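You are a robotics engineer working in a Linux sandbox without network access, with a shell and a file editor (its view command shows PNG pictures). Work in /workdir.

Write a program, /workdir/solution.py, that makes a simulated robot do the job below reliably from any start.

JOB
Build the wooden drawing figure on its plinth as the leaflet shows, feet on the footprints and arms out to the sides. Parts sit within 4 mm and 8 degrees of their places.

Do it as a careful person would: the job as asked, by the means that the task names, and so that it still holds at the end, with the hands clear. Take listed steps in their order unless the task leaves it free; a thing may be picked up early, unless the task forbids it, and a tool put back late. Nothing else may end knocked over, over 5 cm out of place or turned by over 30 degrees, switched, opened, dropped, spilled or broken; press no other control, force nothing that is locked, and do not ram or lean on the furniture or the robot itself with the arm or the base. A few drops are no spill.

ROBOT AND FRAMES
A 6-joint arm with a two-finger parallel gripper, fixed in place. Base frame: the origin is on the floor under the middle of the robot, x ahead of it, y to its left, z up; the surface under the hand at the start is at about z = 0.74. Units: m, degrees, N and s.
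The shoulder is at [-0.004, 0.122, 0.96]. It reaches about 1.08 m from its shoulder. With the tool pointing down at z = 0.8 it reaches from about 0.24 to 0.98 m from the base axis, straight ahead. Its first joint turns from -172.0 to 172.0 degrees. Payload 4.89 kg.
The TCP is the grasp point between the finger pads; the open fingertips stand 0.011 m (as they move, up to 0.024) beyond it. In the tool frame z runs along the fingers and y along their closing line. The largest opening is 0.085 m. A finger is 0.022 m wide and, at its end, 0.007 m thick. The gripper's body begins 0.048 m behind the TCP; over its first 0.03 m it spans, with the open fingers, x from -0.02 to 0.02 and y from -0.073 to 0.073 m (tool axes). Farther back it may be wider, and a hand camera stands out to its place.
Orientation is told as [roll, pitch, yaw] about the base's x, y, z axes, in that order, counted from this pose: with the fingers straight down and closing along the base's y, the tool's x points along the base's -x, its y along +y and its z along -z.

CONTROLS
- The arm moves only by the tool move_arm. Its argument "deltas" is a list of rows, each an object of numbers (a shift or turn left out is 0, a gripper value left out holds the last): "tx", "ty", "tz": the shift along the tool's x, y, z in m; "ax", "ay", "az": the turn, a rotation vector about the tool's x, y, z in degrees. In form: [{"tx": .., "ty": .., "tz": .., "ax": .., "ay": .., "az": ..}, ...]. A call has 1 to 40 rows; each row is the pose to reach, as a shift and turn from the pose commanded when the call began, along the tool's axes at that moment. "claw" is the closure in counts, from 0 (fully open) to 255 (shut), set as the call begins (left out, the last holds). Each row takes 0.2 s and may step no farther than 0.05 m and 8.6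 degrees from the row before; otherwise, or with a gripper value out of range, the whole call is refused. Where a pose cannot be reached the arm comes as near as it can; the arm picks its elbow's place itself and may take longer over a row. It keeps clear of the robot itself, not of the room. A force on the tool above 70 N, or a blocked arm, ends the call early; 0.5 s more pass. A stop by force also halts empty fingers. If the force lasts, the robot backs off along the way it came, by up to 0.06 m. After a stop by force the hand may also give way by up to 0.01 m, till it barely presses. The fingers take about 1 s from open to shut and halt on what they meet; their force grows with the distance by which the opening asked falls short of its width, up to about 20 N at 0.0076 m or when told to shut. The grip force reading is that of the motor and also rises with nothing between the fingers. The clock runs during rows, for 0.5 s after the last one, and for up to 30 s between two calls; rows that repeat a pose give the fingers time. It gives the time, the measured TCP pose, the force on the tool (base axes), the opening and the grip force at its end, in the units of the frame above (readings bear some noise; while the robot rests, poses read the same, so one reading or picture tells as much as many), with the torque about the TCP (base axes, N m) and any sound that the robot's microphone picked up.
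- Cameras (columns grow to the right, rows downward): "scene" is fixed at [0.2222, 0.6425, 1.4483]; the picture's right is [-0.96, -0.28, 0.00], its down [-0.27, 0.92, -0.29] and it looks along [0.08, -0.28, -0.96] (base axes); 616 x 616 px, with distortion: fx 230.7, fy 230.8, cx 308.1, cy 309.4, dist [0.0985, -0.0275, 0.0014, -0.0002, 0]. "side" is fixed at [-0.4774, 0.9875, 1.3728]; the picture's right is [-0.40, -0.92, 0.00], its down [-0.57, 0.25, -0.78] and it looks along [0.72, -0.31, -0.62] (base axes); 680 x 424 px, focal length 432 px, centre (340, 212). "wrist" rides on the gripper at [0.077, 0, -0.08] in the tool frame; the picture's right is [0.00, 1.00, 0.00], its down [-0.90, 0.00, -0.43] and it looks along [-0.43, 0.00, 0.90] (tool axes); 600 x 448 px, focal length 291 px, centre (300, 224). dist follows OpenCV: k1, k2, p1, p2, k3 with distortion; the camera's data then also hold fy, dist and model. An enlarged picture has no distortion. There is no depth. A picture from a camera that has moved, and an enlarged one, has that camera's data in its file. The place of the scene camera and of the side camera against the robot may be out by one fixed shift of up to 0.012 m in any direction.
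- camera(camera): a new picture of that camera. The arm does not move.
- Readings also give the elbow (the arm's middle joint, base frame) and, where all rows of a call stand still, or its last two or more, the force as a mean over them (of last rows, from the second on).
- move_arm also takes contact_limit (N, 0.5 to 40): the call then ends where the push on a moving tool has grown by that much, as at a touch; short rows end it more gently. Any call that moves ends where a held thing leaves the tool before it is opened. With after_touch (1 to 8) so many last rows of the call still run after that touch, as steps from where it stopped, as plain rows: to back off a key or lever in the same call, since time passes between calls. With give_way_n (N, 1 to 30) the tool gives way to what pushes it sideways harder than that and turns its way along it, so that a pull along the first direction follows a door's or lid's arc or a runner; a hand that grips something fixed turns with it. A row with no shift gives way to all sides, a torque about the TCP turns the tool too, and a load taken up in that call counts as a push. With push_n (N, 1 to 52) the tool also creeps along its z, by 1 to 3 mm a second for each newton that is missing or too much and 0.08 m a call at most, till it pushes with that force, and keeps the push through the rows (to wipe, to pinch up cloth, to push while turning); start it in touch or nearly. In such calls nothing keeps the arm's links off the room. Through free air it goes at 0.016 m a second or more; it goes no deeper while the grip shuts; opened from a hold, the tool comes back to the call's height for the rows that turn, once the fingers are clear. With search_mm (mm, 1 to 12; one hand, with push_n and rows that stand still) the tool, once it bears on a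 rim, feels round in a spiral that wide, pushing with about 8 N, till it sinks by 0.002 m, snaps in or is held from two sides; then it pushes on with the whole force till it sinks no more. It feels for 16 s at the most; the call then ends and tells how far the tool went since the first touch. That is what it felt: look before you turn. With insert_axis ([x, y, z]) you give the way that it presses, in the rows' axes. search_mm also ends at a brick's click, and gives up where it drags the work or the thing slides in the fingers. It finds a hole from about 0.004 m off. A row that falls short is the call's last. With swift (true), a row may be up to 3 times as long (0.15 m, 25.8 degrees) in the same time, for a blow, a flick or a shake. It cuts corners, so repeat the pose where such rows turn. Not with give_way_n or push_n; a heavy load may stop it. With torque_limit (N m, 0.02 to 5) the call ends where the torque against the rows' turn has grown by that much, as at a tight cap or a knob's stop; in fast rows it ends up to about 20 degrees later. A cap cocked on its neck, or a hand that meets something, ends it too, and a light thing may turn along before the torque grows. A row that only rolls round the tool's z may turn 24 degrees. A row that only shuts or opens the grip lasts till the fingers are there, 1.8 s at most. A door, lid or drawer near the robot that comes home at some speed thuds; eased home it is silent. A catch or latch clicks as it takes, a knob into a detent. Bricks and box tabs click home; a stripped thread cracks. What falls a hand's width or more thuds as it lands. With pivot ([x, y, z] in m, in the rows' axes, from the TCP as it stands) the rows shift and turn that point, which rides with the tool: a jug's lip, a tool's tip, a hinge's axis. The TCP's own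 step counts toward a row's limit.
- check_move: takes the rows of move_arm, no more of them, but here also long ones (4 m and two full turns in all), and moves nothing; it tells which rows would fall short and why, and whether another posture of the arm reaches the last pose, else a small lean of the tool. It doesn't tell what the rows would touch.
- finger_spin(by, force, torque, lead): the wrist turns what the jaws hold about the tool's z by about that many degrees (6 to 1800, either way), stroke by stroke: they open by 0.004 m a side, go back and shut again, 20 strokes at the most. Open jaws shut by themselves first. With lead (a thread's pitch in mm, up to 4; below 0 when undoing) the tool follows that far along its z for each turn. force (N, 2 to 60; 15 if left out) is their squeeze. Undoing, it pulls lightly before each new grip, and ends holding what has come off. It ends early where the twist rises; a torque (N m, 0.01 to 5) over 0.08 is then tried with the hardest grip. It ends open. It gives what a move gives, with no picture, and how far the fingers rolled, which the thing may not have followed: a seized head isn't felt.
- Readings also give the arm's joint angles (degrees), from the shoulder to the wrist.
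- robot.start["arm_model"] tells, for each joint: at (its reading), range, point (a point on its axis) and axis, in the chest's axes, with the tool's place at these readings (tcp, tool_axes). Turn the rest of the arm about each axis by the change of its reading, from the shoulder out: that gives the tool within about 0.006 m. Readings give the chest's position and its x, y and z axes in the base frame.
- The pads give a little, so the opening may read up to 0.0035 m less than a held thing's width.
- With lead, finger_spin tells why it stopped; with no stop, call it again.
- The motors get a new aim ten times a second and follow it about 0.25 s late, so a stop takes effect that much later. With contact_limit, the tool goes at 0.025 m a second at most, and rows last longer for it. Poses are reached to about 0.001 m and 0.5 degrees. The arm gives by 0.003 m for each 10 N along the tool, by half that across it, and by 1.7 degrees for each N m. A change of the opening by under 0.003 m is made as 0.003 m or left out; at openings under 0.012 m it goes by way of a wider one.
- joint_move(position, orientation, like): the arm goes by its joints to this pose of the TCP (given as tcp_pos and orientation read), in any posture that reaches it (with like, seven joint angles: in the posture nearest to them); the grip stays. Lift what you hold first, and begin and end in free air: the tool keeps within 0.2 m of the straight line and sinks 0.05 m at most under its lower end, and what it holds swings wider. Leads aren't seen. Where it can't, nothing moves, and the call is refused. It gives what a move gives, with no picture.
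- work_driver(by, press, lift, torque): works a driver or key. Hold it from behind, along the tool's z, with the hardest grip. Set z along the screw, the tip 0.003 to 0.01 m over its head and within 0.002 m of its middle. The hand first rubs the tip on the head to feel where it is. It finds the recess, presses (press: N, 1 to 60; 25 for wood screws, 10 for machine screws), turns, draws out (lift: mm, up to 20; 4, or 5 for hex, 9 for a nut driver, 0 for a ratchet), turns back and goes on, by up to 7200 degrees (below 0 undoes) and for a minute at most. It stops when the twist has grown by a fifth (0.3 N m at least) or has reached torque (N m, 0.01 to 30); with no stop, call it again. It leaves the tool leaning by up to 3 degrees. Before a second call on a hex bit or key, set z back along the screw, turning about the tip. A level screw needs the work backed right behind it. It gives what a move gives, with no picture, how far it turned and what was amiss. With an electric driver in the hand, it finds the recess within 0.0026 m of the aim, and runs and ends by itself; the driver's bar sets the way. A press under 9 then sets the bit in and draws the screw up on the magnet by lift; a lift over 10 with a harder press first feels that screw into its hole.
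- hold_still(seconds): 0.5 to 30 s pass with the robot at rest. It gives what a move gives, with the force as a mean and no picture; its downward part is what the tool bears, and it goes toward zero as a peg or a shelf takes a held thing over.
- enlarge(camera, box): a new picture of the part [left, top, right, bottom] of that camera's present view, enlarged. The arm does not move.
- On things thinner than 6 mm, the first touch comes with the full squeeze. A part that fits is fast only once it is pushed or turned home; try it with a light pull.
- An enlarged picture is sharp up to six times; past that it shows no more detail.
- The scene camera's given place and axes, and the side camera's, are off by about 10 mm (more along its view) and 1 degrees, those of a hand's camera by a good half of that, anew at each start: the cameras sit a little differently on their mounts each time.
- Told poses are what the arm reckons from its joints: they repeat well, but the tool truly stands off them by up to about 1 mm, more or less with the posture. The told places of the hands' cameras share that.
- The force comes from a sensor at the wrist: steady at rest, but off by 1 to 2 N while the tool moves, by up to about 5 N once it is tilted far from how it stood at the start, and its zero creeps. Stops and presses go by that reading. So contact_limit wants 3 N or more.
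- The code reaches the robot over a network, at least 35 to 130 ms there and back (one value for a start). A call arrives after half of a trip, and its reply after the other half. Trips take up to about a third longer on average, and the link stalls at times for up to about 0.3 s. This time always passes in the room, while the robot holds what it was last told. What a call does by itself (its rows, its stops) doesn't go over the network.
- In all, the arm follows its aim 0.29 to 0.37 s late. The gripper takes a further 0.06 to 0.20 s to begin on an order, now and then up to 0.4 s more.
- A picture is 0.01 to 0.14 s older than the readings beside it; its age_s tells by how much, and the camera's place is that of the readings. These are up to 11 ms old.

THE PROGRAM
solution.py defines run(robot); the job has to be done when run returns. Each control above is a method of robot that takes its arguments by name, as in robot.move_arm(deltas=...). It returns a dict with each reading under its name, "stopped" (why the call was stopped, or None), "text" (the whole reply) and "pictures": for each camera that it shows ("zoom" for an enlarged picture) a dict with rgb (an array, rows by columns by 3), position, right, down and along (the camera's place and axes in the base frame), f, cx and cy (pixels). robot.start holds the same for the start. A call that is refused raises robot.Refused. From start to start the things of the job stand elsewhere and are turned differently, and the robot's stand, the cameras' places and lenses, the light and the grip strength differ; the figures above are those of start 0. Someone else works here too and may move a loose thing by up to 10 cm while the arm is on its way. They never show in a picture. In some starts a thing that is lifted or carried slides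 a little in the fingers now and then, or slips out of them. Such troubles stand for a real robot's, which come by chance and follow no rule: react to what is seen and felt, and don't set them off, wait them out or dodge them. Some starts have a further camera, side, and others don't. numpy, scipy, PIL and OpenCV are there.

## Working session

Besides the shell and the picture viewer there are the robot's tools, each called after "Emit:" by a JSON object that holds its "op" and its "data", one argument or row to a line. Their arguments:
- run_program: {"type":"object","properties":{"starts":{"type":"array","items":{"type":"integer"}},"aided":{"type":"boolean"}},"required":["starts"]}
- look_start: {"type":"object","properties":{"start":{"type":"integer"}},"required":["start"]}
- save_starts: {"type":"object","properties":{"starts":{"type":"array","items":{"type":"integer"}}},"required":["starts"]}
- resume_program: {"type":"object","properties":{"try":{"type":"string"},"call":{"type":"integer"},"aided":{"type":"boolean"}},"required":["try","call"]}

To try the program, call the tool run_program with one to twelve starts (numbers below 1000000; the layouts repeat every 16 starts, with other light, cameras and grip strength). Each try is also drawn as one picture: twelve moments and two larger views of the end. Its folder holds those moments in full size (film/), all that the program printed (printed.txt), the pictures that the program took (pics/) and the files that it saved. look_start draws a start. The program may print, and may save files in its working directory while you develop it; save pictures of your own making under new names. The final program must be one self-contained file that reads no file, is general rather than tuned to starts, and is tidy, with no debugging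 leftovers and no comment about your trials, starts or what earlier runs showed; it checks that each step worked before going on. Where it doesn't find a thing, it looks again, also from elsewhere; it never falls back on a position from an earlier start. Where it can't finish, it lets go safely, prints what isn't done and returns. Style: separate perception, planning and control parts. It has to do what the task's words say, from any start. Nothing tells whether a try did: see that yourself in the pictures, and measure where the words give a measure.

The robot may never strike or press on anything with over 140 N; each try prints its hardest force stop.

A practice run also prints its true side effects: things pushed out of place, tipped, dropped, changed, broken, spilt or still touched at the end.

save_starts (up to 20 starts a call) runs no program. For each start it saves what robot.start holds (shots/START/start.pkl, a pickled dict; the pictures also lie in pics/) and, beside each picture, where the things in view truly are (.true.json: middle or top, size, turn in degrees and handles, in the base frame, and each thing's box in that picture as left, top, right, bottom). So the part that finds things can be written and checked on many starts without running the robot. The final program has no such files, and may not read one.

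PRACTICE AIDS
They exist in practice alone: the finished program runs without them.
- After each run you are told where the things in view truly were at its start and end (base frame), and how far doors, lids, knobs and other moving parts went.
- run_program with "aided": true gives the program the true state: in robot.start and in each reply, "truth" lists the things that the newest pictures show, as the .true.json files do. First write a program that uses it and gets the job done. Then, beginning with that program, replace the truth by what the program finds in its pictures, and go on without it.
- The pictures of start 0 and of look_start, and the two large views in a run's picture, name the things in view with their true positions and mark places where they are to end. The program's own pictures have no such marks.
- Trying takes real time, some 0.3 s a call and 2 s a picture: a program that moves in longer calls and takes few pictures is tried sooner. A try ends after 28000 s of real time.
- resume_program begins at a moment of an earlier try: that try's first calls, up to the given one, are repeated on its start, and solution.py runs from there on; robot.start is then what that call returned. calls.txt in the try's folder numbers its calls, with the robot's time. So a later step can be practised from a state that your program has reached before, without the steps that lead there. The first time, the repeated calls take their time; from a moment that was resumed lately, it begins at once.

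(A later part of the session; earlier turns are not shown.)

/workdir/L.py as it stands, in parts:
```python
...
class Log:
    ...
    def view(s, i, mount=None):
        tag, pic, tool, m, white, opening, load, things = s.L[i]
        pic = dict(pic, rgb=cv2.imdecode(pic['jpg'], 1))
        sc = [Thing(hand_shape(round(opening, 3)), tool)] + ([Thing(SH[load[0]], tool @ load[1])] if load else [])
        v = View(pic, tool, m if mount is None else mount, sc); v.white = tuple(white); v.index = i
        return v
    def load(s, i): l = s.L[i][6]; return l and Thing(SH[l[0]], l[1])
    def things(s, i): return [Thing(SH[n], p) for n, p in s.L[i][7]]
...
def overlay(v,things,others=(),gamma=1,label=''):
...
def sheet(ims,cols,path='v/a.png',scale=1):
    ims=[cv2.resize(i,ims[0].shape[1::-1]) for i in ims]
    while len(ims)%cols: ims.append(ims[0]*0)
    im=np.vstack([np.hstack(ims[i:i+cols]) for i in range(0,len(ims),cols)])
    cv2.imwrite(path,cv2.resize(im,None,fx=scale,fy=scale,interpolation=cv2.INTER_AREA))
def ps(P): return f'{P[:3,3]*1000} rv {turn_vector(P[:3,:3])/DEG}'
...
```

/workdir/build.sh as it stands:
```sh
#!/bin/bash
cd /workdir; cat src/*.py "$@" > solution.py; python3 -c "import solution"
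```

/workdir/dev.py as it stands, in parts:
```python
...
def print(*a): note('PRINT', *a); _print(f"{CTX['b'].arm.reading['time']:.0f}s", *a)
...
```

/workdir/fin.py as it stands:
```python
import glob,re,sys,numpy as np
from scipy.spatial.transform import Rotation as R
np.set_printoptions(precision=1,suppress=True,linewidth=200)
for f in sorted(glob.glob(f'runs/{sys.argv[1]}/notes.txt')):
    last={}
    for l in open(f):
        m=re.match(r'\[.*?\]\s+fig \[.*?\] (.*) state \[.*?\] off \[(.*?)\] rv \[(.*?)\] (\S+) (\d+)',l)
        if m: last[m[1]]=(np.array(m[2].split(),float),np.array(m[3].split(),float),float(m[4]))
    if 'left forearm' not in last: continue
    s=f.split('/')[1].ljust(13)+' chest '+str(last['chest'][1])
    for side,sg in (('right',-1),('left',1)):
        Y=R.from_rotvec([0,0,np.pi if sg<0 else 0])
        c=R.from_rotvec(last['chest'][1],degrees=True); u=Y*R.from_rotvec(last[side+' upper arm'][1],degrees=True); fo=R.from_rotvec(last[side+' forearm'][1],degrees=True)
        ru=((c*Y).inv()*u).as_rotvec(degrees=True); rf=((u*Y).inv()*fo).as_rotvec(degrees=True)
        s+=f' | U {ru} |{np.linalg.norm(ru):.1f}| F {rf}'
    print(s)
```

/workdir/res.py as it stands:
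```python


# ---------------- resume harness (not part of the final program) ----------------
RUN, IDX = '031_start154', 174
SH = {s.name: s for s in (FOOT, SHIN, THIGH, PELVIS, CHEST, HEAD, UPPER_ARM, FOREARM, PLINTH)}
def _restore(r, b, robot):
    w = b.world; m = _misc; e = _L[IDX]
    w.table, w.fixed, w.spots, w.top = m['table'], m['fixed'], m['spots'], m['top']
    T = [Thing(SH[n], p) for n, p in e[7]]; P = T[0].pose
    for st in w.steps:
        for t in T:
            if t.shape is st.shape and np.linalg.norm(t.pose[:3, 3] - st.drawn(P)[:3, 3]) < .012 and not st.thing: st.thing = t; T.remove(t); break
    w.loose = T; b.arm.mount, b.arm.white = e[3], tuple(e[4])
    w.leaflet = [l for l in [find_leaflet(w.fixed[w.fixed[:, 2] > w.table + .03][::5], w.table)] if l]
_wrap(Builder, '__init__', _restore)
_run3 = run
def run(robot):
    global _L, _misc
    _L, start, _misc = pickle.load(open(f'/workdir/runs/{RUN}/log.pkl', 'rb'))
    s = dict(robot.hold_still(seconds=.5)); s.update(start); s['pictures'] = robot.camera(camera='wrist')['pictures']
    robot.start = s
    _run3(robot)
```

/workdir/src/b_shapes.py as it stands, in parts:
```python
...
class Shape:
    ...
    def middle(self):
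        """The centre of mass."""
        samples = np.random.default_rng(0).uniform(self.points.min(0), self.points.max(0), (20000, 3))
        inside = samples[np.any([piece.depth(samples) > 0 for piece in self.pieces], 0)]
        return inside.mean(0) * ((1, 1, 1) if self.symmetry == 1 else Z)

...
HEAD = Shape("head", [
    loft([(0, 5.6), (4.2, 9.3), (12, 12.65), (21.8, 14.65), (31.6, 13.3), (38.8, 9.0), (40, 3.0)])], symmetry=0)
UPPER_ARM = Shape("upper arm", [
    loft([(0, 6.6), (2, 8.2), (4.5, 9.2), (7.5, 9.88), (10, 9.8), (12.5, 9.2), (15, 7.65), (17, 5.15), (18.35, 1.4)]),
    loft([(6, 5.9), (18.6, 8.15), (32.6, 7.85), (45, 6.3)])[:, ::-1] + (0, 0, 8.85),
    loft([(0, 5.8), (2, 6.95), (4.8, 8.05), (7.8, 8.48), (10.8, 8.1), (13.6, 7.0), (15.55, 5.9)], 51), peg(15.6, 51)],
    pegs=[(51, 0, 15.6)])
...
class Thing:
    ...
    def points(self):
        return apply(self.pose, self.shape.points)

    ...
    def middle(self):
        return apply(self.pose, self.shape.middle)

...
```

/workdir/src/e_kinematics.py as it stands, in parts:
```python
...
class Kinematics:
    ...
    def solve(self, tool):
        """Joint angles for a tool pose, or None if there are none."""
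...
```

```bash
cd /workdir; python3 fin.py '032*'; grep -v "locate\|head state" runs/032_start154/notes.txt | cut -c1-170 | head -60;  sed -i "s/^RUN, IDX = .*/RUN, IDX = '031_start154', 242/" res.py && ./build.sh dev.py res.py
```

```text
032_start154  chest [ 0.3 -0.2  1.1] | U [-0.7  6.1 -1.9] |6.4| F [-0.2 -0.1 -1.2] | U [ 0.1  6.2 -0.2] |6.2| F [-0.1  0.   2.1]
[714|0] ===== right upper arm [0.1  0.48 0.75] cost 0.40 lean 0 -> 0 w 0.016100000000000003 to [0.18 0.74 0.99]
[733|3]   grip True 0.0156 0.0161 F [-0.52 -0.17 -0.38]
[753|5]   fig [3, 4] chest state [-0.14  0.26 -0.18] off [-0.16  0.69  0.73] rv [-0.12 -0.16  0.51] 0.8 305
[757|6]   held 5 [ 0.16  0.39 -0.19] rv [ 0.22 -0.23 -0.04] 0.87 147
[761|6]   INSERT err [-0.25  0.43  0.15] dF tool [ 0.03 -0.13 -0.3 ]
[761|6]   release F [-0.31 -0.16 -0.26]
[770|8]   fig [6, 7] chest state [-0.18 -0.23 -0.19] off [-0.12  0.4   0.72] rv [-0.31 -1.64  0.8 ] 0.9 157
[770|8]   fig [6, 7] right upper arm state [0.17 0.1  0.06] off [ 1.13 -0.28 -0.27] rv [-2.06  7.91 -3.56] 0.84 428
[770|8] ===== left upper arm [0.13 0.55 0.75] cost 0.90 lean 0 -> 1 w 0.016100000000000003 to [0.23 0.69 0.99]
[786|12]   grip True 0.0156 0.0161 F [-0.12 -0.19 -0.34]
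[795|12]   STOP stopped in row 23: the held thing left the tool; the command ['heard: thud'] 0.0 [163.1 604.2 987.9] [ 0.3 -0.2 -0.4]
[795|12] PRINT Trouble: the upper arm slipped out of the fingers.
[795|12] REVIEW [0.16 0.6  0.99]
[818|17]   fig [14, 15, 16] chest state [ 0.02  0.12 -0.03] off [-0.19  0.5   0.88] rv [ 0.09 -2.32  0.72] 0.89 619
[818|17]   fig [14, 15, 16] right upper arm state [0.5  0.16 0.07] off [ 1.43 -0.45 -0.53] rv [-3.53  7.83 -3.75] 0.78 584
[818|17]   fig [14, 15, 16] left upper arm state [0. 0. 0.] off [-1.73  0.88  2.31] rv [ 0.1  -2.32 -0.08] 0.06 596
[831|20]   fig [17, 18, 19] chest state [ 0.07 -0.17 -0.04] off [-0.02  0.43  0.87] rv [ 0.01 -2.39  0.75] 0.89 782
[831|20]   fig [17, 18, 19] right upper arm state [0.45 0.13 0.16] off [ 1.31 -0.35 -0.51] rv [-3.38  7.86 -3.73] 0.75 598
[831|20] search [0.2  0.71 0.74]
[868|30] ident [27, 28, 29] [0.23 0.62] upper arm~:0.67
[868|30] found ['upper arm~']
[868|30] found []
[868|30] ===== stage upper arm [0.24 0.62 0.75] cost 4.05 lean 19 -> 19 w 0.016100000000000003 to [0.05 0.76 0.76]
[892|33]   grip True 0.0156 0.0161 F [-0.75 -0.17 -1.72]
[902|34]   held 33 [-0.31  0.49 -0.25] rv [ 0.45  0.11 -0.21] 0.92 94
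[908|34]   release F [-0.1   0.2  -0.22]
[912|34] ===== stage upper arm [0.03 0.76 0.75] cost 9.58 lean 38 -> 45 w 0.0692 to [0.01 0.81 0.75]
[929|38]   grip True 0.0697 0.0692 F [-2.28 -0.45 -2.93]
[938|39]   held 38 [-0.15 -0.13  0.27] rv [-0.07 -0.    0.15] 0.84 211
[944|39]   release F [-3.88 -0.94 -2.06]
[948|39] ===== left upper arm [0.03 0.8  0.75] cost 3.29 lean 20 -> 17 w 0.016100000000000003 to [0.23 0.69 0.99]
[964|43]   grip True 0.0156 0.0161 F [-0.18  0.13 -1.24]
[976|45]   fig [43, 44] chest state [-0.24  0.29  0.03] off [-0.39  0.46  0.94] rv [ 0.31 -1.88  1.1 ] 0.86 329
[976|45]   fig [43, 44] right upper arm state [0. 0. 0.] off [ 1.58  0.44 -0.26] rv [-3.68  7.32 -3.41] 0.0 0
[980|46]   held 45 [ 0.09 -0.19 -0.24] rv [-0.02 -0.18 -0.12] 0.87 155
[984|46]   INSERT err [-0.11 -0.43  0.3 ] dF tool [-0.25 -0.13  0.07]
[984|46]   release F [-0.29  0.19 -0.87]
[992|48]   fig [46, 47] chest state [-0.16  0.11 -0.24] off [-0.58  0.43  0.67] rv [0.18 0.17 0.75] 0.96 160
[992|48]   fig [46, 47] right upper arm state [0. 0. 0.] off [0.47 0.16 0.78] rv [-3.45  5.29 -3.81] 0.93 15
[992|48]   fig [46, 47] left upper arm state [-0.28  0.34  0.17] off [-0.9   0.83  0.75] rv [ 0.77  5.71 -0.45] 0.83 424
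[998|50]   fig [48, 49] chest state [ 0.22 -0.01 -0.53] off [-0.42  0.58  0.37] rv [-0.05  0.12  0.78] 0.89 218
[998|50]   fig [48, 49] right upper arm state [ 0.36 -0.2   0.05] off [-0.06 -0.23  0.5 ] rv [-1.96  6.12 -6.73] 0.78 394
[998|50]   fig [48, 49] left upper arm state [0. 0. 0.] off [-0.35  1.1   0.3 ] rv [ 0.55  5.65 -0.43] 0.0 0
[1005|50]   grip True 0.0156 0.0161 F [-0.45 -0.34 -0.72]
[1007|50]   release F [-0.68  0.12 -0.41]
[1014|52]   fig [50, 51] chest state [ 0.07 -0.26 -0.24] off [-0.18  0.44  0.66] rv [ 0.11 -0.1   0.97] 0.91 214
[1014|52]   fig [50, 51] right upper arm state [ 0.21 -0.39  0.03] off [-0.19  0.37  0.63] rv [-0.43  5.24 -0.6 ] 0.76 388
[1014|52]   fig [50, 51] left upper arm state [0. 0. 0.] off [-0.25  0.98  0.73] rv [ 0.7   5.43 -0.22] 0.0 0
[1024|54]   fig [52, 53] chest state [-0.21  0.36 -0.34] off [-0.59  0.55  0.57] rv [0.16 0.09 1.13] 0.93 229
[1024|54]   fig [52, 53] right upper arm state [0. 0. 0.] off [0.52 0.27 0.63] rv [-0.47  5.04 -0.44] 0.0 0
[1024|54]   fig [52, 53] left upper arm state [-0.26  0.23  0.08] off [-0.88  1.13  0.6 ] rv [-0.55  5.56 -0.03] 0.78 395
[1024|54] ===== right forearm [0.36 0.55 0.78] cost 0.85 lean 0 -> 5 w 0.009000000000000001 to [0.14 0.78 1.  ]
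[1047|58]   grip True 0.0085 0.009 F [-0.68 -0.33 -0.44]
[1065|60]   fig [58, 59] chest state [ 0.11 -0.04 -0.03] off [-0.48  0.59  0.88] rv [-0.07  0.21  1.15] 0.89 185
[1065|60]   fig [58, 59] right upper arm state [ 0.35 -0.37  0.14] off [-0.17  0.1   1.15] rv [ 0.41  5.92 -0.42] 0.89 424
[1065|60]   fig [58, 59] left upper arm state [0. 0. 0.] off [-0.35  1.36  0.74] rv [-0.77  5.67 -0.02] 0.0 0
[1067|61]   held 60 [-0.47  0.1  -0.48] rv [ 0.01 -0.48  0.91] 0.77 72
[1071|61]   INSERT err [0.02 0.13 0.25] dF tool [0.23 0.47 0.77]
[1071|61]   release F [-0.78 -0.31 -0.61]
[1079|63]   fig [61, 62] chest state [ 0.07 -0.28 -0.89] off [-0.23  0.44  0.01] rv [-0.24  0.06  1.09] 0.82 289
```

Emit:
{"op": "resume_program", "data": {
  "try": "031_start154",
  "call": 562
}}

```text
start 154: the program ran to its end; ended at 3613 s after 1291 calls; force stops 0; side effects: none; picture: runs/033_start154/film.png
truly, at the start (base frame, m): wooden foot middle [0.28, 0.806, 0.757], turned -57.0 degrees; wooden foot middle [0.014, 0.888, 0.757], turned 4.0 degrees; wooden shin middle [0.424, 0.64, 0.775], turned -95.0 degrees; wooden shin middle [0.356, 0.472, 0.775], turned 21.0 degrees; wooden thigh middle [0.084, 0.809, 0.779], turned 137.0 degrees; wooden thigh middle [0.424, 0.455, 0.779], turned 40.0 degrees; wooden pelvis middle [0.14, 0.972, 0.767], turned 88.0 degrees; wooden chest middle [0.215, 0.875, 0.779], turned 58.0 degrees; wooden head middle [0.357, 0.723, 0.76], turned -56.0 degrees; wooden upper arm middle [0.131, 0.553, 0.753], turned -145.0 degrees; wooden upper arm middle [0.1, 0.476, 0.753], turned -39.0 degrees; wooden forearm middle [0.356, 0.55, 0.787], turned -45.0 degrees; wooden forearm middle [0.435, 0.555, 0.787], turned -45.0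 degrees; figure plinth middle [0.201, 0.71, 0.755], turned -45.0 degrees; peg board middle [0.358, 0.589, 0.751], turned -45.0 degrees
truly, at the end (base frame, m): wooden foot middle [0.189, 0.719, 0.777], turned -45.0 degrees; wooden foot middle [0.211, 0.698, 0.777], turned -45.0 degrees; wooden shin middle [0.218, 0.706, 0.818], turned 54.0 degrees; wooden shin middle [0.196, 0.727, 0.818], turned -44.0 degrees; wooden thigh middle [0.218, 0.706, 0.882], turned -148.0 degrees; wooden thigh middle [0.196, 0.727, 0.882], turned -50.0 degrees; wooden pelvis middle [0.207, 0.716, 0.938], turned 137.0 degrees; wooden chest middle [0.207, 0.716, 0.993], turned -45.0 degrees; wooden head middle [0.207, 0.716, 1.042], turned -30.0 degrees; wooden upper arm middle [0.251, 0.672, 1.002], turned -46.0 degrees; wooden upper arm middle [0.165, 0.76, 1.002], turned 133.0 degrees; wooden forearm middle [0.272, 0.65, 1.036], turned 135.0 degrees; wooden forearm middle [0.143, 0.782, 1.036], turned -47.0 degrees
1078s Trouble: the peg for the right forearm is not where it was.
1517s Trouble: something has come to lie beside the foot.
1904s Trouble: the shin slipped out of the fingers.
2416s Trouble: the head is not where it was.
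2504s Trouble: the head is not where it was.
2625s Trouble: the head is not where it was.
2902s Trouble: the upper arm is not where it was.
2990s Trouble: the fingers did not get the upper arm.
3118s Trouble: the upper arm is not where it was.
3208s Trouble: the fingers did not get the upper arm.
3323s Trouble: the upper arm is not where it was.
3613s The figure is built.
```

```bash
cd /workdir; grep -v "head state" runs/033_start154/notes.txt | cut -c1-170 | head -50; grep -n "PRINT\|=====" runs/033_start154/notes.txt | cut -c1-150 | sed -n 1,70p
```

```text
[1027|2]   fig [0, 1] chest state [0. 0. 0.] off [-0.59  0.31  0.91] rv [0.06 1.25 3.52] 0.1 167
[1027|2]   fig [0, 1] right upper arm state [0. 0. 0.] off [-0.3   1.91  1.68] rv [3.79 6.25 6.32] 0.04 419
[1027|2]   fig [0, 1] left upper arm state [0. 0. 0.] off [0.15 2.51 0.12] rv [-1.05  5.47  0.12] 0.0 0
[1036|4]   fig [2, 3] chest state [0. 0. 0.] off [-0.59  0.31  0.91] rv [0.06 1.25 3.52] 0.13 211
[1036|4]   fig [2, 3] right upper arm state [0. 0. 0.] off [-0.3   1.91  1.68] rv [3.79 6.25 6.32] 0.0 0
[1036|4]   fig [2, 3] left upper arm state [0. 0. 0.] off [0.15 2.51 0.12] rv [-1.05  5.47  0.12] 0.13 374
[1036|4] ===== right forearm [0.36 0.55 0.78] cost 1.11 lean 10 -> 4 w 0.009000000000000001 to [0.14 0.77 1.  ]
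[1050|6]   locate [4, 5] forearm [-0.18  0.15  0.11] [ 0.1  -0.05  2.46] 1.0 1.0
[1055|7]   locate [4, 5, 6] forearm [-0.01  0.04  0.03] [ 0.01 -0.   -0.01] 0.99 0.98
[1060|7]   grip True 0.0085 0.009 F [-0.59 -0.52 -0.45]
[1078|9]   fig [7, 8] chest state [0. 0. 0.] off [-0.59  0.31  0.91] rv [0.06 1.25 3.52] 0.16 168
[1078|9]   fig [7, 8] right upper arm state [0. 0. 0.] off [-0.3   1.91  1.68] rv [3.79 6.25 6.32] 0.08 407
[1078|9]   fig [7, 8] left upper arm state [0. 0. 0.] off [0.15 2.51 0.12] rv [-1.05  5.47  0.12] 0.0 0
[1078|9] PRINT Trouble: the peg for the right forearm is not where it was.
[1085|10]   held 9 [-0.13  0.53 -0.06] rv [-0.1  -0.33 -0.  ] 0.89 57
[1090|10]   STOP stopped in row 12: the force on the tool changed by as much  [] 0.0085 [ 32.5 754.7 809.8] [-0.3  0.1 -0.4]
[1090|10]   release F [-0.3  0.1 -0.4]
[1095|10] REVIEW [0.14 0.72 1.11]
[1118|15]   fig [12, 13, 14] chest state [0. 0. 0.] off [-0.59  0.31  0.91] rv [0.06 1.25 3.52] 0.03 626
[1118|15]   fig [12, 13, 14] right upper arm state [0. 0. 0.] off [-0.3   1.91  1.68] rv [3.79 6.25 6.32] 0.01 613
[1118|15]   fig [12, 13, 14] left upper arm state [0. 0. 0.] off [0.15 2.51 0.12] rv [-1.05  5.47  0.12] 0.06 581
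[1131|18]   fig [15, 16, 17] pelvis state [0. 0. 0.] off [0.25 0.37 0.78] rv [-0.21 -0.17 -0.67] 0.03 668
[1142|21]   fig [18, 19, 20] right thigh state [0. 0. 0.] off [-0.66  0.28  0.86] rv [ 0.07  0.08 -0.  ] 0.04 524
[1142|21]   fig [18, 19, 20] left thigh state [0. 0. 0.] off [0.3  0.36 0.99] rv [ 0.12  0.04 -0.  ] 0.04 533
[1152|24]   fig [21, 22, 23] right shin state [0. 0. 0.] off [-0.7   0.59  1.21] rv [-0.09  0.12 -0.  ] 0.14 473
[1152|24]   fig [21, 22, 23] left shin state [0. 0. 0.] off [0.18 0.33 0.65] rv [ 0.05 -0.11  0.  ] 0.16 480
[1162|27]   fig [24, 25, 26] right foot state [0. 0. 0.] off [-0.33  0.62  0.  ] rv [-0.01  0.07 -0.3 ] 0.45 519
[1162|27]   fig [24, 25, 26] left foot state [0. 0. 0.] off [0.39 0.31 0.  ] rv [ 0.11 -0.15  0.79] 0.18 349
[1162|27] search [0.2  0.71 0.74]
[1216|55] ident [34, 40, 50] [0.45 0.71] chest~:0.66 pelvis~:0.19 thigh~:0.12
[1216|55] ident [35, 41, 43] [0.28 0.69] pelvis~:0.65 thigh~:0.18 chest~:0.11
[1216|55] ident [36, 47, 51] [0.33 0.63] thigh~:0.77 upper arm~:0.25 shin~:0.23
[1216|55] ident [37, 44, 48] [0.21 0.71] foot~:0.55 head~:0.20 thigh~:0.17
[1216|55] ident [45, 49, 52] [0.68 0.56] head~:0.48 foot~:0.22
[1216|55] ident [38, 46, 53] [-0.03  0.87] upper arm~:0.63 shin~:0.26 thigh~:0.16
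[1216|55] ident [39, 42, 54] [0.38 0.77] upper arm:0.79 shin~:0.27 thigh~:0.14
[1216|55] found ['chest~', 'pelvis~', 'thigh~', 'foot~', 'head~', 'upper arm~', 'upper arm']
[1252|61] ident [55, 58, 60] [0.28 0.66] shin~:0.37 foot~:0.27 thigh~:0.21
[1252|61] ident [56, 57, 59] [0.19 0.72] foot:0.36 thigh~:0.15 shin:0.14
[1252|61] found ['shin~', 'foot']
[1252|61] found []
[1252|61] search [0.14 0.72 1.11]
[1283|71] ident [68, 69, 70] [0.03 1.14] thigh~:0.13 shin~:0.12
[1283|71] found []
[1283|71] search [-0.19  0.81  0.74]
[1319|84] ident [78, 80, 83] [0.02 1.14] shin~:0.11 thigh~:0.11
[1319|84] ident [79, 81, 82] [0.02 1.23] shin~:0.13 thigh~:0.12
[1319|84] found []
[1319|84] search [0.03 1.07 0.74]
[1337|90] ident [87, 88, 89] [-0.1   1.32] thigh~:0.02 shin~:0.02
9:[1036|4] ===== right forearm [0.36 0.55 0.78] cost 1.11 lean 10 -> 4 w 0.009000000000000001 to [0.14 0.77 1.  ]
17:[1078|9] PRINT Trouble: the peg for the right forearm is not where it was.
73:[1420|112] ===== stage chest [0.45 0.71 0.75] cost 7.20 lean 20 -> 67 w 0.0147 to [0.19 0.54 0.74]
81:[1465|116] ===== stage upper arm [-0.03  0.87  0.75] cost 10.44 lean 30 -> 59 w 0.0692 to [0.03 0.68 0.75]
87:[1507|121] ===== right foot [0.19 0.72 0.77] cost 0.38 lean 0 -> 0 w 0.042100000000000005 to [0.2  0.73 0.76]
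90:[1517|124] PRINT Trouble: something has come to lie beside the foot.
102:[1596|146] ===== right foot [0.19 0.72 0.77] cost 1.52 lean 0 -> 0 w 0.042100000000000005 to [0.2  0.73 0.76]
113:[1636|154] ===== stage foot [0.23 0.69 0.77] cost 3.88 lean 10 -> 66 w 0.042100000000000005 to [0.27 0.45 0.74]
120:[1670|159] ===== left foot [0.27 0.46 0.75] cost 0.43 lean 0 -> 0 w 0.042100000000000005 to [0.22 0.71 0.76]
129:[1711|168] ===== stage shin [0.18 0.76 0.77] cost 0.39 lean 0 -> 0 w 0.0183 to [0.29 0.43 0.77]
136:[1750|173] ===== stage shin [0.28 0.66 0.76] cost 3.12 lean 0 -> 0 w 0.0146 to [-0.04  0.74  0.75]
138:[1763|175] ===== stage shin [0.27 0.46 0.75] cost 4.31 lean 20 -> 65 w 0.0183 to [0.31 0.44 0.74]
145:[1799|180] ===== right shin [0.31 0.44 0.77] cost 0.01 lean 0 -> 0 w 0.0183 to [0.2  0.73 0.78]
154:[1840|189] ===== stage shin [0.27 0.67 0.76] cost 8.68 lean 38 -> 57 w 0.016800000000000002 to [0.27 0.46 0.74]
161:[1878|194] ===== left shin [0.27 0.46 0.77] cost 0.00 lean 0 -> 0 w 0.0183 to [0.22 0.7  0.78]
166:[1904|198] PRINT Trouble: the shin slipped out of the fingers.
176:[1972|216] ===== stage shin [0.26 0.84 0.75] cost 8.62 lean 30 -> 55 w 0.016800000000000002 to [0.27 0.46 0.74]
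183:[2012|220] ===== left shin [0.27 0.46 0.77] cost 0.01 lean 0 -> 0 w 0.0183 to [0.22 0.71 0.78]
192:[2063|229] ===== stage thigh [0.14 0.82 0.75] cost 0.38 lean 0 -> 0 w 0.024 to [0.14 0.88 0.76]
199:[2106|234] ===== right thigh [0.27 0.46 0.77] cost 0.00 lean 0 -> 0 w 0.024 to [0.2  0.73 0.84]
208:[2145|243] ===== stage thigh [0.33 0.63 0.76] cost 5.33 lean 38 -> 49 w 0.024 to [0.27 0.46 0.74]
215:[2182|248] ===== left thigh [0.27 0.46 0.77] cost 0.02 lean 0 -> 0 w 0.024 to [0.22 0.71 0.84]
225:[2231|257] ===== stage pelvis [0.28 0.71 0.75] cost 4.85 lean 11 -> 69 w 0.054 to [0.28 0.46 0.74]
232:[2270|262] ===== pelvis [0.27 0.46 0.76] cost 0.16 lean 0 -> 0 w 0.032600000000000004 to [0.21 0.72 0.91]
243:[2314|271] ===== chest [0.19 0.54 0.77] cost 0.01 lean 0 -> 0 w 0.0332 to [0.21 0.72 0.95]
252:[2357|280] ===== stage head [0.68 0.56 0.75] cost 3.31 lean 20 -> 62 w 0.0293 to [0.19 0.54 0.74]
259:[2405|285] ===== head [0.19 0.54 0.76] cost 0.01 lean 0 -> 0 w 0.0293 to [0.21 0.72 1.02]
261:[2416|287] PRINT Trouble: the head is not where it was.
271:[2493|305] ===== stage head [0.13 0.48 0.76] cost 5.33 lean 30 -> 72 w 0.0293 to [0.21 0.53 0.75]
273:[2504|307] PRINT Trouble: the head is not where it was.
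282:[2576|325] ===== stage head [0.13 0.48 0.76] cost 5.11 lean 30 -> 67 w 0.0293 to [0.21 0.53 0.75]
289:[2613|329] ===== stage head [0.19 0.54 0.75] cost 2.69 lean 10 -> 68 w 0.0293 to [0.23 0.5  0.74]
291:[2625|331] PRINT Trouble: the head is not where it was.
303:[2702|354] ===== stage head [0.13 0.58 0.75] cost 2.80 lean 10 -> 71 w 0.0293 to [0.19 0.54 0.74]
310:[2746|358] ===== head [0.19 0.54 0.76] cost 0.00 lean 0 -> 0 w 0.0293 to [0.21 0.72 1.02]
320:[2795|367] ===== right upper arm [0.38 0.77 0.75] cost 0.90 lean 0 -> 0 w 0.016100000000000003 to [0.18 0.74 0.99]
332:[2847|376] ===== stage upper arm [0.05 0.66 0.75] cost 9.90 lean 20 -> 66 w 0.0692 to [0.19 0.51 0.75]
339:[2894|381] ===== left upper arm [0.19 0.54 0.75] cost 1.32 lean 0 -> 5 w 0.016100000000000003 to [0.23 0.69 0.99]
341:[2902|383] PRINT Trouble: the upper arm is not where it was.
354:[2968|400] ===== stage upper arm [0.21 0.52 0.75] cost 9.45 lean 70 -> 17 w 0.0692 to [0.26 0.46 0.74]
359:[2990|403] PRINT Trouble: the fingers did not get the upper arm.
373:[3065|423] ===== stage upper arm [0.21 0.52 0.75] cost 9.87 lean 20 -> 68 w 0.0692 to [0.27 0.49 0.75]
380:[3110|427] ===== left upper arm [0.25 0.48 0.75] cost 0.54 lean 0 -> 5 w 0.016100000000000003 to [0.23 0.69 1.  ]
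382:[3118|429] PRINT Trouble: the upper arm is not where it was.
395:[3187|446] ===== stage upper arm [0.27 0.46 0.75] cost 9.50 lean 70 -> 19 w 0.0692 to [0.17 0.53 0.74]
400:[3208|449] PRINT Trouble: the fingers did not get the upper arm.
413:[3276|466] ===== stage upper arm [0.27 0.46 0.75] cost 9.99 lean 20 -> 68 w 0.0692 to [0.19 0.51 0.75]
420:[3315|470] ===== left upper arm [0.19 0.54 0.75] cost 2.83 lean 0 -> 5 w 0.016100000000000003 to [0.23 0.69 1.  ]
422:[3323|472] PRINT Trouble: the upper arm is not where it was.
435:[3397|490] ===== stage upper arm [0.22 0.53 0.75] cost 4.31 lean 1 -> 64 w 0.0692 to [0.16 0.56 0.74]
442:[3440|494] ===== left upper arm [0.17 0.54 0.75] cost 0.53 lean 0 -> 5 w 0.016100000000000003 to [0.23 0.69 1.  ]
464:[3496|507] ===== right forearm [0.44 0.56 0.78] cost 0.79 lean 0 -> 5 w 0.009000000000000001 to [0.15 0.78 1.  ]
480:[3548|516] ===== left forearm [0.03 0.76 0.77] cost 0.32 lean 0 -> 5 w 0.009000000000000001 to [0.27 0.65 1.  ]
504:[3613|528] PRINT The figure is built.
```

View /workdir/runs/033_start154/film.png

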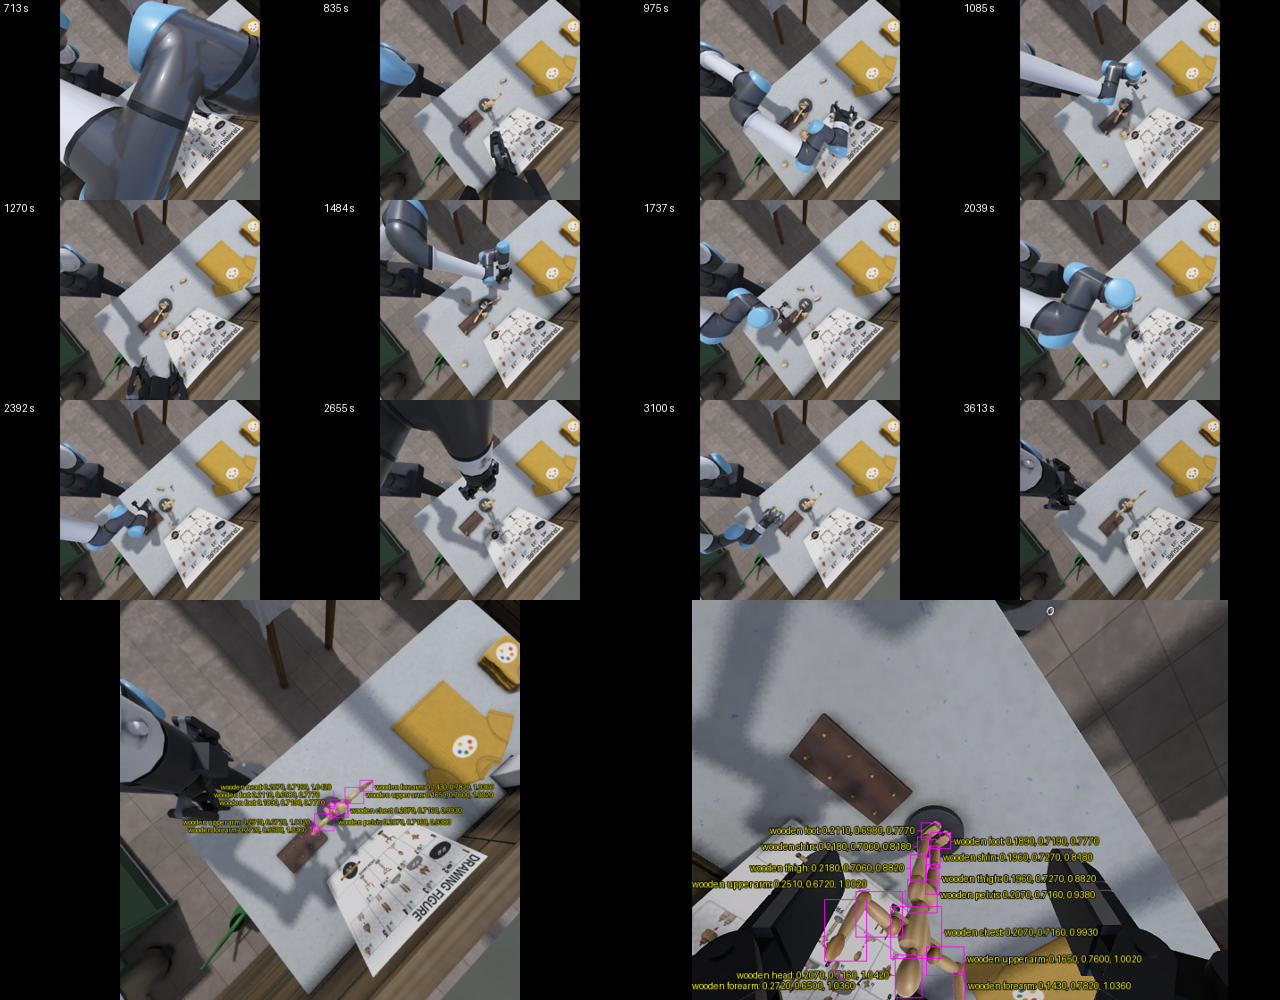

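```bash
cd /workdir && sed -n '252,312p;332,445p' runs/033_start154/notes.txt | grep -v " fig \|search\|found \[\]\|REVIEW" | cut -c1-165
```

```text
[2357|280] ===== stage head [0.68 0.56 0.75] cost 3.31 lean 20 -> 62 w 0.0293 to [0.19 0.54 0.74]
[2370|282]   locate [280, 281] head [2.03 1.01 0.24] [ 0.   -3.24 -2.21] 0.79 0.87
[2375|284]   locate [280, 281, 283] head [ 0.17 -0.03 -0.06] [ 0.   -0.12  0.18] 0.81 0.94
[2380|284]   grip True 0.0292 0.0293 F [-0.03  0.36 -0.97]
[2395|285]   held 284 [0.24 0.4  0.22] rv [ 0.06 -0.05  0.  ] 0.78 89
[2400|285]   STOP stopped in row 10: the force on the tool changed by as much  [] 0.0292 [204.8 533.5 766.7] [1.8 0.8 0.3]
[2400|285]   release F [1.8 0.8 0.3]
[2405|285] ===== head [0.19 0.54 0.76] cost 0.01 lean 0 -> 0 w 0.0293 to [0.21 0.72 1.02]
[2416|287]   locate [285, 286] head [-1.87 -0.27 -0.  ] [ 0. -0. -0.] 0.0 0.0
[2416|287] PRINT Trouble: the head is not where it was.
[2416|287]   TIGHT [34. 38.] 6.5 [180.35 618.86 942.4 ]
[2493|305] ident [302, 303, 304] [0.13 0.48] head~:0.35
[2493|305] found ['head~']
[2493|305] ===== stage head [0.13 0.48 0.76] cost 5.33 lean 30 -> 72 w 0.0293 to [0.21 0.53 0.75]
[2504|307]   locate [305, 306] head [ 0.19 -0.13  0.64] [  0.   -11.94  17.61] 0.58 0.67
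[2504|307] PRINT Trouble: the head is not where it was.
[2576|325] ident [322, 323, 324] [0.13 0.48] head~:0.38
[2576|325] found ['head~']
[2576|325] ===== stage head [0.13 0.48 0.76] cost 5.11 lean 30 -> 67 w 0.0293 to [0.21 0.53 0.75]
[2586|327]   locate [325, 326] head [ 0.24  0.33 -0.36] [ 0.   -7.45 -3.15] 0.69 0.71
[2592|328]   locate [325, 326, 327] head [ 0.07 -0.05  0.05] [ 0.   -0.05  0.05] 0.66 0.6
[2598|328]   grip True 0.0286 0.0293 F [-2.07 -0.76 -1.22]
[2607|329]   SLID 328 [-0.44  0.13 -3.03] rv [ -0.75 -16.94   0.1 ] 0.64 74
[2609|329]   STOP stopped in row 5: the force on the tool changed by as much a [] 0.0286 [199.4 534.9 787.1] [ 0.1 -1.6  8.5]
[2609|329]   release F [ 0.1 -1.6  8.5]
[2613|329] ===== stage head [0.19 0.54 0.75] cost 2.69 lean 10 -> 68 w 0.0293 to [0.23 0.5  0.74]
[2625|331]   locate [329, 330] head [-0.03  0.2   0.02] [-0.    0.03 -0.05] 0.0 0.0
[2625|331] PRINT Trouble: the head is not where it was.
[2683|346] gone forearm [0.44 0.55 0.78]
[2702|354] ident [347, 351, 352] [0.13 0.58] head~:0.70
[2702|354] ident [346, 349, 353] [0.44 0.56] forearm:0.57
[2702|354] ident [348, 350] [0.03 1.12] forearm~:0.17 head~:0.11
[2702|354] found ['head~', 'forearm']
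[2702|354] ===== stage head [0.13 0.58 0.75] cost 2.80 lean 10 -> 71 w 0.0293 to [0.19 0.54 0.74]
[2718|356]   locate [354, 355] head [ 0.06 -0.48  0.48] [ 0.   -1.69  0.64] 0.89 0.87
[2722|357]   locate [354, 355, 356] head [-0.02 -0.05  0.06] [ 0.   -0.03 -0.11] 0.86 0.91
[2727|357]   grip True 0.0286 0.0293 F [ 0.19  0.37 -0.49]
[2736|358]   held 357 [0.82 0.39 0.66] rv [ 0.07 -0.21  0.  ] 0.68 90
[2742|358]   STOP stopped in row 11: the force on the tool changed by as much  [] 0.0286 [205.3 533.5 765.8] [1.3 1.  0.8]
[2742|358]   release F [1.3 1.  0.8]
[2746|358] ===== head [0.19 0.54 0.76] cost 0.00 lean 0 -> 0 w 0.0293 to [0.21 0.72 1.02]
[2759|360]   locate [358, 359] head [-1.86  0.92 -0.01] [-0.01  0.01 -0.  ] 0.93 0.98
[2764|362]   locate [358, 359, 361] head [ 0.02 -0.03 -0.08] [ 0. -0. -0.] 0.9 0.92
[2847|376] ===== stage upper arm [0.05 0.66 0.75] cost 9.90 lean 20 -> 66 w 0.0692 to [0.19 0.51 0.75]
[2863|378]   locate [376, 377] upper arm [-0.15  0.2   0.37] [-3.85 -0.06  0.4 ] 0.94 0.95
[2868|380]   locate [376, 377, 379] upper arm [0.02 0.02 0.18] [-0.4   0.03  0.02] 0.95 0.96
[2873|380]   grip True 0.0697 0.0692 F [ 0.99  0.57 -1.  ]
[2886|381]   held 380 [-0.4   0.12  0.07] rv [0.58 0.14 0.46] 0.95 209
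[2890|381]   STOP stopped in row 4: the force on the tool changed by as much a [] 0.0697 [205.4 532.7 762.3] [ 0.3 -2.7  9.9]
[2890|381]   release F [ 0.3 -2.7  9.9]
[2894|381] ===== left upper arm [0.19 0.54 0.75] cost 1.32 lean 0 -> 5 w 0.016100000000000003 to [0.23 0.69 0.99]
[2902|383]   locate [381, 382] upper arm [-1.07 -7.94  0.16] [ -0.01  -0.02 -30.08] 0.13 0.11
[2902|383] PRINT Trouble: the upper arm is not where it was.
[2968|400] ident [398, 399] [0.22 0.53] upper arm~:0.76
[2968|400] found ['upper arm~']
[2968|400] ===== stage upper arm [0.21 0.52 0.75] cost 9.45 lean 70 -> 17 w 0.0692 to [0.26 0.46 0.74]
[2980|402]   locate [400, 401] upper arm [-0.33 -0.22  1.14] [-2.37 -0.17 -0.2 ] 0.95 0.95
[2984|403]   locate [400, 401, 402] upper arm [-0.    0.03  0.01] [-0.21 -0.11  0.05] 0.95 0.95
[2987|403]   STOP stopped in row 7: the force on the tool changed by as much a [] 0.0823 [223.8 523.6 761.9] [2.84 0.57 2.03]
[2987|403]   release F [2.84 0.57 2.03]
[2990|403] PRINT Trouble: the fingers did not get the upper arm.
[3065|423] ident [418, 419, 422] [0.22 0.53] upper arm~:0.83
[3065|423] ident [420, 421] [0.08 1.16] upper arm:0.08
[3065|423] found ['upper arm~']
[3065|423] ===== stage upper arm [0.21 0.52 0.75] cost 9.87 lean 20 -> 68 w 0.0692 to [0.27 0.49 0.75]
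[3077|425]   locate [423, 424] upper arm [0.57 0.04 0.14] [-2.04  0.29 -0.31] 0.93 0.95
[3082|426]   locate [423, 424, 425] upper arm [ 0.02 -0.01 -0.02] [ 0.3  -0.23  0.07] 0.94 0.97
[3087|426]   grip True 0.0697 0.0692 F [ 0.76  0.41 -0.34]
[3100|427]   SLID 426 [ 0.01  0.6  -0.73] rv [-1.32  3.26  0.23] 0.93 200
[3106|427]   STOP stopped in row 14: the force on the tool changed by as much  [] 0.0694 [261.4 469.1 757.4] [-0.18  0.62  0.81]
[3106|427]   release F [-0.18  0.62  0.81]
[3110|427] ===== left upper arm [0.25 0.48 0.75] cost 0.54 lean 0 -> 5 w 0.016100000000000003 to [0.23 0.69 1.  ]
[3118|429]   locate [427, 428] upper arm [-4.29  7.25 -1.54] [-0.02  0.02 34.83] 0.08 0.07
[3118|429] PRINT Trouble: the upper arm is not where it was.
[3187|446] ident [444, 445] [0.27 0.46] upper arm~:0.68
[3187|446] found ['upper arm~']
[3187|446] ===== stage upper arm [0.27 0.46 0.75] cost 9.50 lean 70 -> 19 w 0.0692 to [0.17 0.53 0.74]
[3197|448]   locate [446, 447] upper arm [-0.16 -0.91 -0.29] [-0.72  0.15  0.04] 0.93 0.94
[3202|449]   locate [446, 447, 448] upper arm [-0.04 -0.08  0.03] [ 0.07  0.04 -0.02] 0.91 0.94
[3205|449]   STOP stopped in row 8: the force on the tool changed by as much a [] 0.0847 [280.9 455.  761.6] [ 0.52  0.28 -1.2 ]
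[3205|449]   release F [ 0.52  0.28 -1.2 ]
[3208|449] PRINT Trouble: the fingers did not get the upper arm.
[3276|466] ident [464, 465] [0.27 0.46] upper arm~:0.89
[3276|466] found ['upper arm~']
[3276|466] ===== stage upper arm [0.27 0.46 0.75] cost 9.99 lean 20 -> 68 w 0.0692 to [0.19 0.51 0.75]
[3284|468]   locate [466, 467] upper arm [ 0.41 -0.39  0.89] [-2.76  0.06  0.16] 0.92 0.94
[3289|469]   locate [466, 467, 468] upper arm [ 0.   -0.   -0.06] [ 0.52  0.2  -0.1 ] 0.93 0.95
[3294|469]   grip True 0.0697 0.0692 F [ 0.2  -0.11 -0.91]
[3306|470]   held 469 [-0.34  0.58  0.  ] rv [0.63 0.11 0.85] 0.94 203
[3311|470]   STOP stopped in row 6: the force on the tool changed by as much a [] 0.0694 [204.8 533.3 761.9] [ 1.3  1.  -0.3]
[3311|470]   release F [ 1.3  1.  -0.3]
[3315|470] ===== left upper arm [0.19 0.54 0.75] cost 2.83 lean 0 -> 5 w 0.016100000000000003 to [0.23 0.69 1.  ]
[3323|472]   locate [470, 471] upper arm [ 0.87 -7.69  0.76] [ -0.01   0.   -17.51] 0.11 0.11
[3323|472] PRINT Trouble: the upper arm is not where it was.
[3397|490] ident [487, 488, 489] [0.22 0.53] upper arm~:0.80
[3397|490] found ['upper arm~']
[3397|490] ===== stage upper arm [0.22 0.53 0.75] cost 4.31 lean 1 -> 64 w 0.0692 to [0.16 0.56 0.74]
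[3409|492]   locate [490, 491] upper arm [0.21 0.24 0.52] [-0.73 -0.23  0.09] 0.9 0.95
[3415|493]   locate [490, 491, 492] upper arm [-0.01 -0.02 -0.08] [-0.3   0.13 -0.07] 0.91 0.99
[3420|493]   grip True 0.0697 0.0692 F [-0.24 -0.12 -0.55]
[3430|494]   held 493 [-0.26 -0.57 -0.55] rv [ 0.05 -0.12 -0.14] 0.94 201
[3436|494]   STOP stopped in row 11: the force on the tool changed by as much  [] 0.0694 [178.1 541.3 760.1] [2.1 0.4 3.9]
[3436|494]   release F [2.1 0.4 3.9]
[3440|494] ===== left upper arm [0.17 0.54 0.75] cost 0.53 lean 0 -> 5 w 0.016100000000000003 to [0.23 0.69 1.  ]
[3448|496]   locate [494, 495] upper arm [0.61 4.57 0.33] [ 0.05 -0.3   0.34] 0.96 0.98
[3451|498]   locate [494, 495, 497] upper arm [-0.03  0.04  0.01] [ 0.   -0.01  0.  ] 0.96 0.98
[3456|498]   grip True 0.0156 0.0161 F [ 0.14  0.19 -0.79]
```

```bash
cd /workdir && cat > q.py <<'E'
from L import *
g=Log('033_start154')
def ov(i):
    v=g.view(i); T=[t for t in g.things(i) if t.middle[2]<.8 and t.shape in (HEAD,UPPER_ARM)]
    l=g.load(i)
    if l: T=[Thing(l.shape,v.tool@l.pose)]; v.screens=v.screens[:1]
    return overlay(v,T,label=i)
sheet([ov(i) for i in (284,285,380,381,402,426,427,469,470,493,494,328)],4,scale=.8)
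print(g.misc['table'])
for i in (284,357,380,426,469,493):
    l=g.load(i); P=g.L[i][2]@l.pose; print(i,ps(g.L[i][2]),'part up',P[:3,2],'low',Thing(l.shape,P).points[:,2].min()-g.misc['table'], np.degrees(g.kin.solve(g.L[i][2])))
E
python3 q.py
```

```text
0.7389419705311715
284 [204.8 534.5 796.5] rv [ -13.12 -110.01   -9.08] part up [-0.  0.  1.] low 0.03018334699076408 [40.02 42.92 98.21 83.49 41.1  25.52]
357 [204.9 534.3 796. ] rv [ -12.62 -109.36   -9.24] part up [ 0. -0.  1.] low 0.029790889067537463 [39.95 43.38 97.75 82.39 40.98 24.33]
380 [205.2 533.5 786.2] rv [ -17.84 -107.93  -11.78] part up [-0.32  0.12  0.94] low 0.039456064047763695 [ 38.74  43.32 101.26  86.89  37.73  27.26]
426 [262.2 469.1 787.5] rv [ -33.59 -105.21  -24.69] part up [-0.28  0.19  0.94] low 0.039995683846125285 [ 25.67  37.46 115.78  99.35  33.72  30.65]
469 [204.9 534.5 787.5] rv [ -17.79 -108.22  -11.52] part up [-0.32  0.12  0.94] low 0.03944834311350265 [ 38.92  43.15 101.13  86.98  37.9   27.68]
493 [179.3 541.1 789.6] rv [  37.09 -112.2    22.16] part up [-0.27 -0.21  0.94] low 0.029657076684394212 [55.7  54.45 69.7  62.46 72.57  8.66]
```

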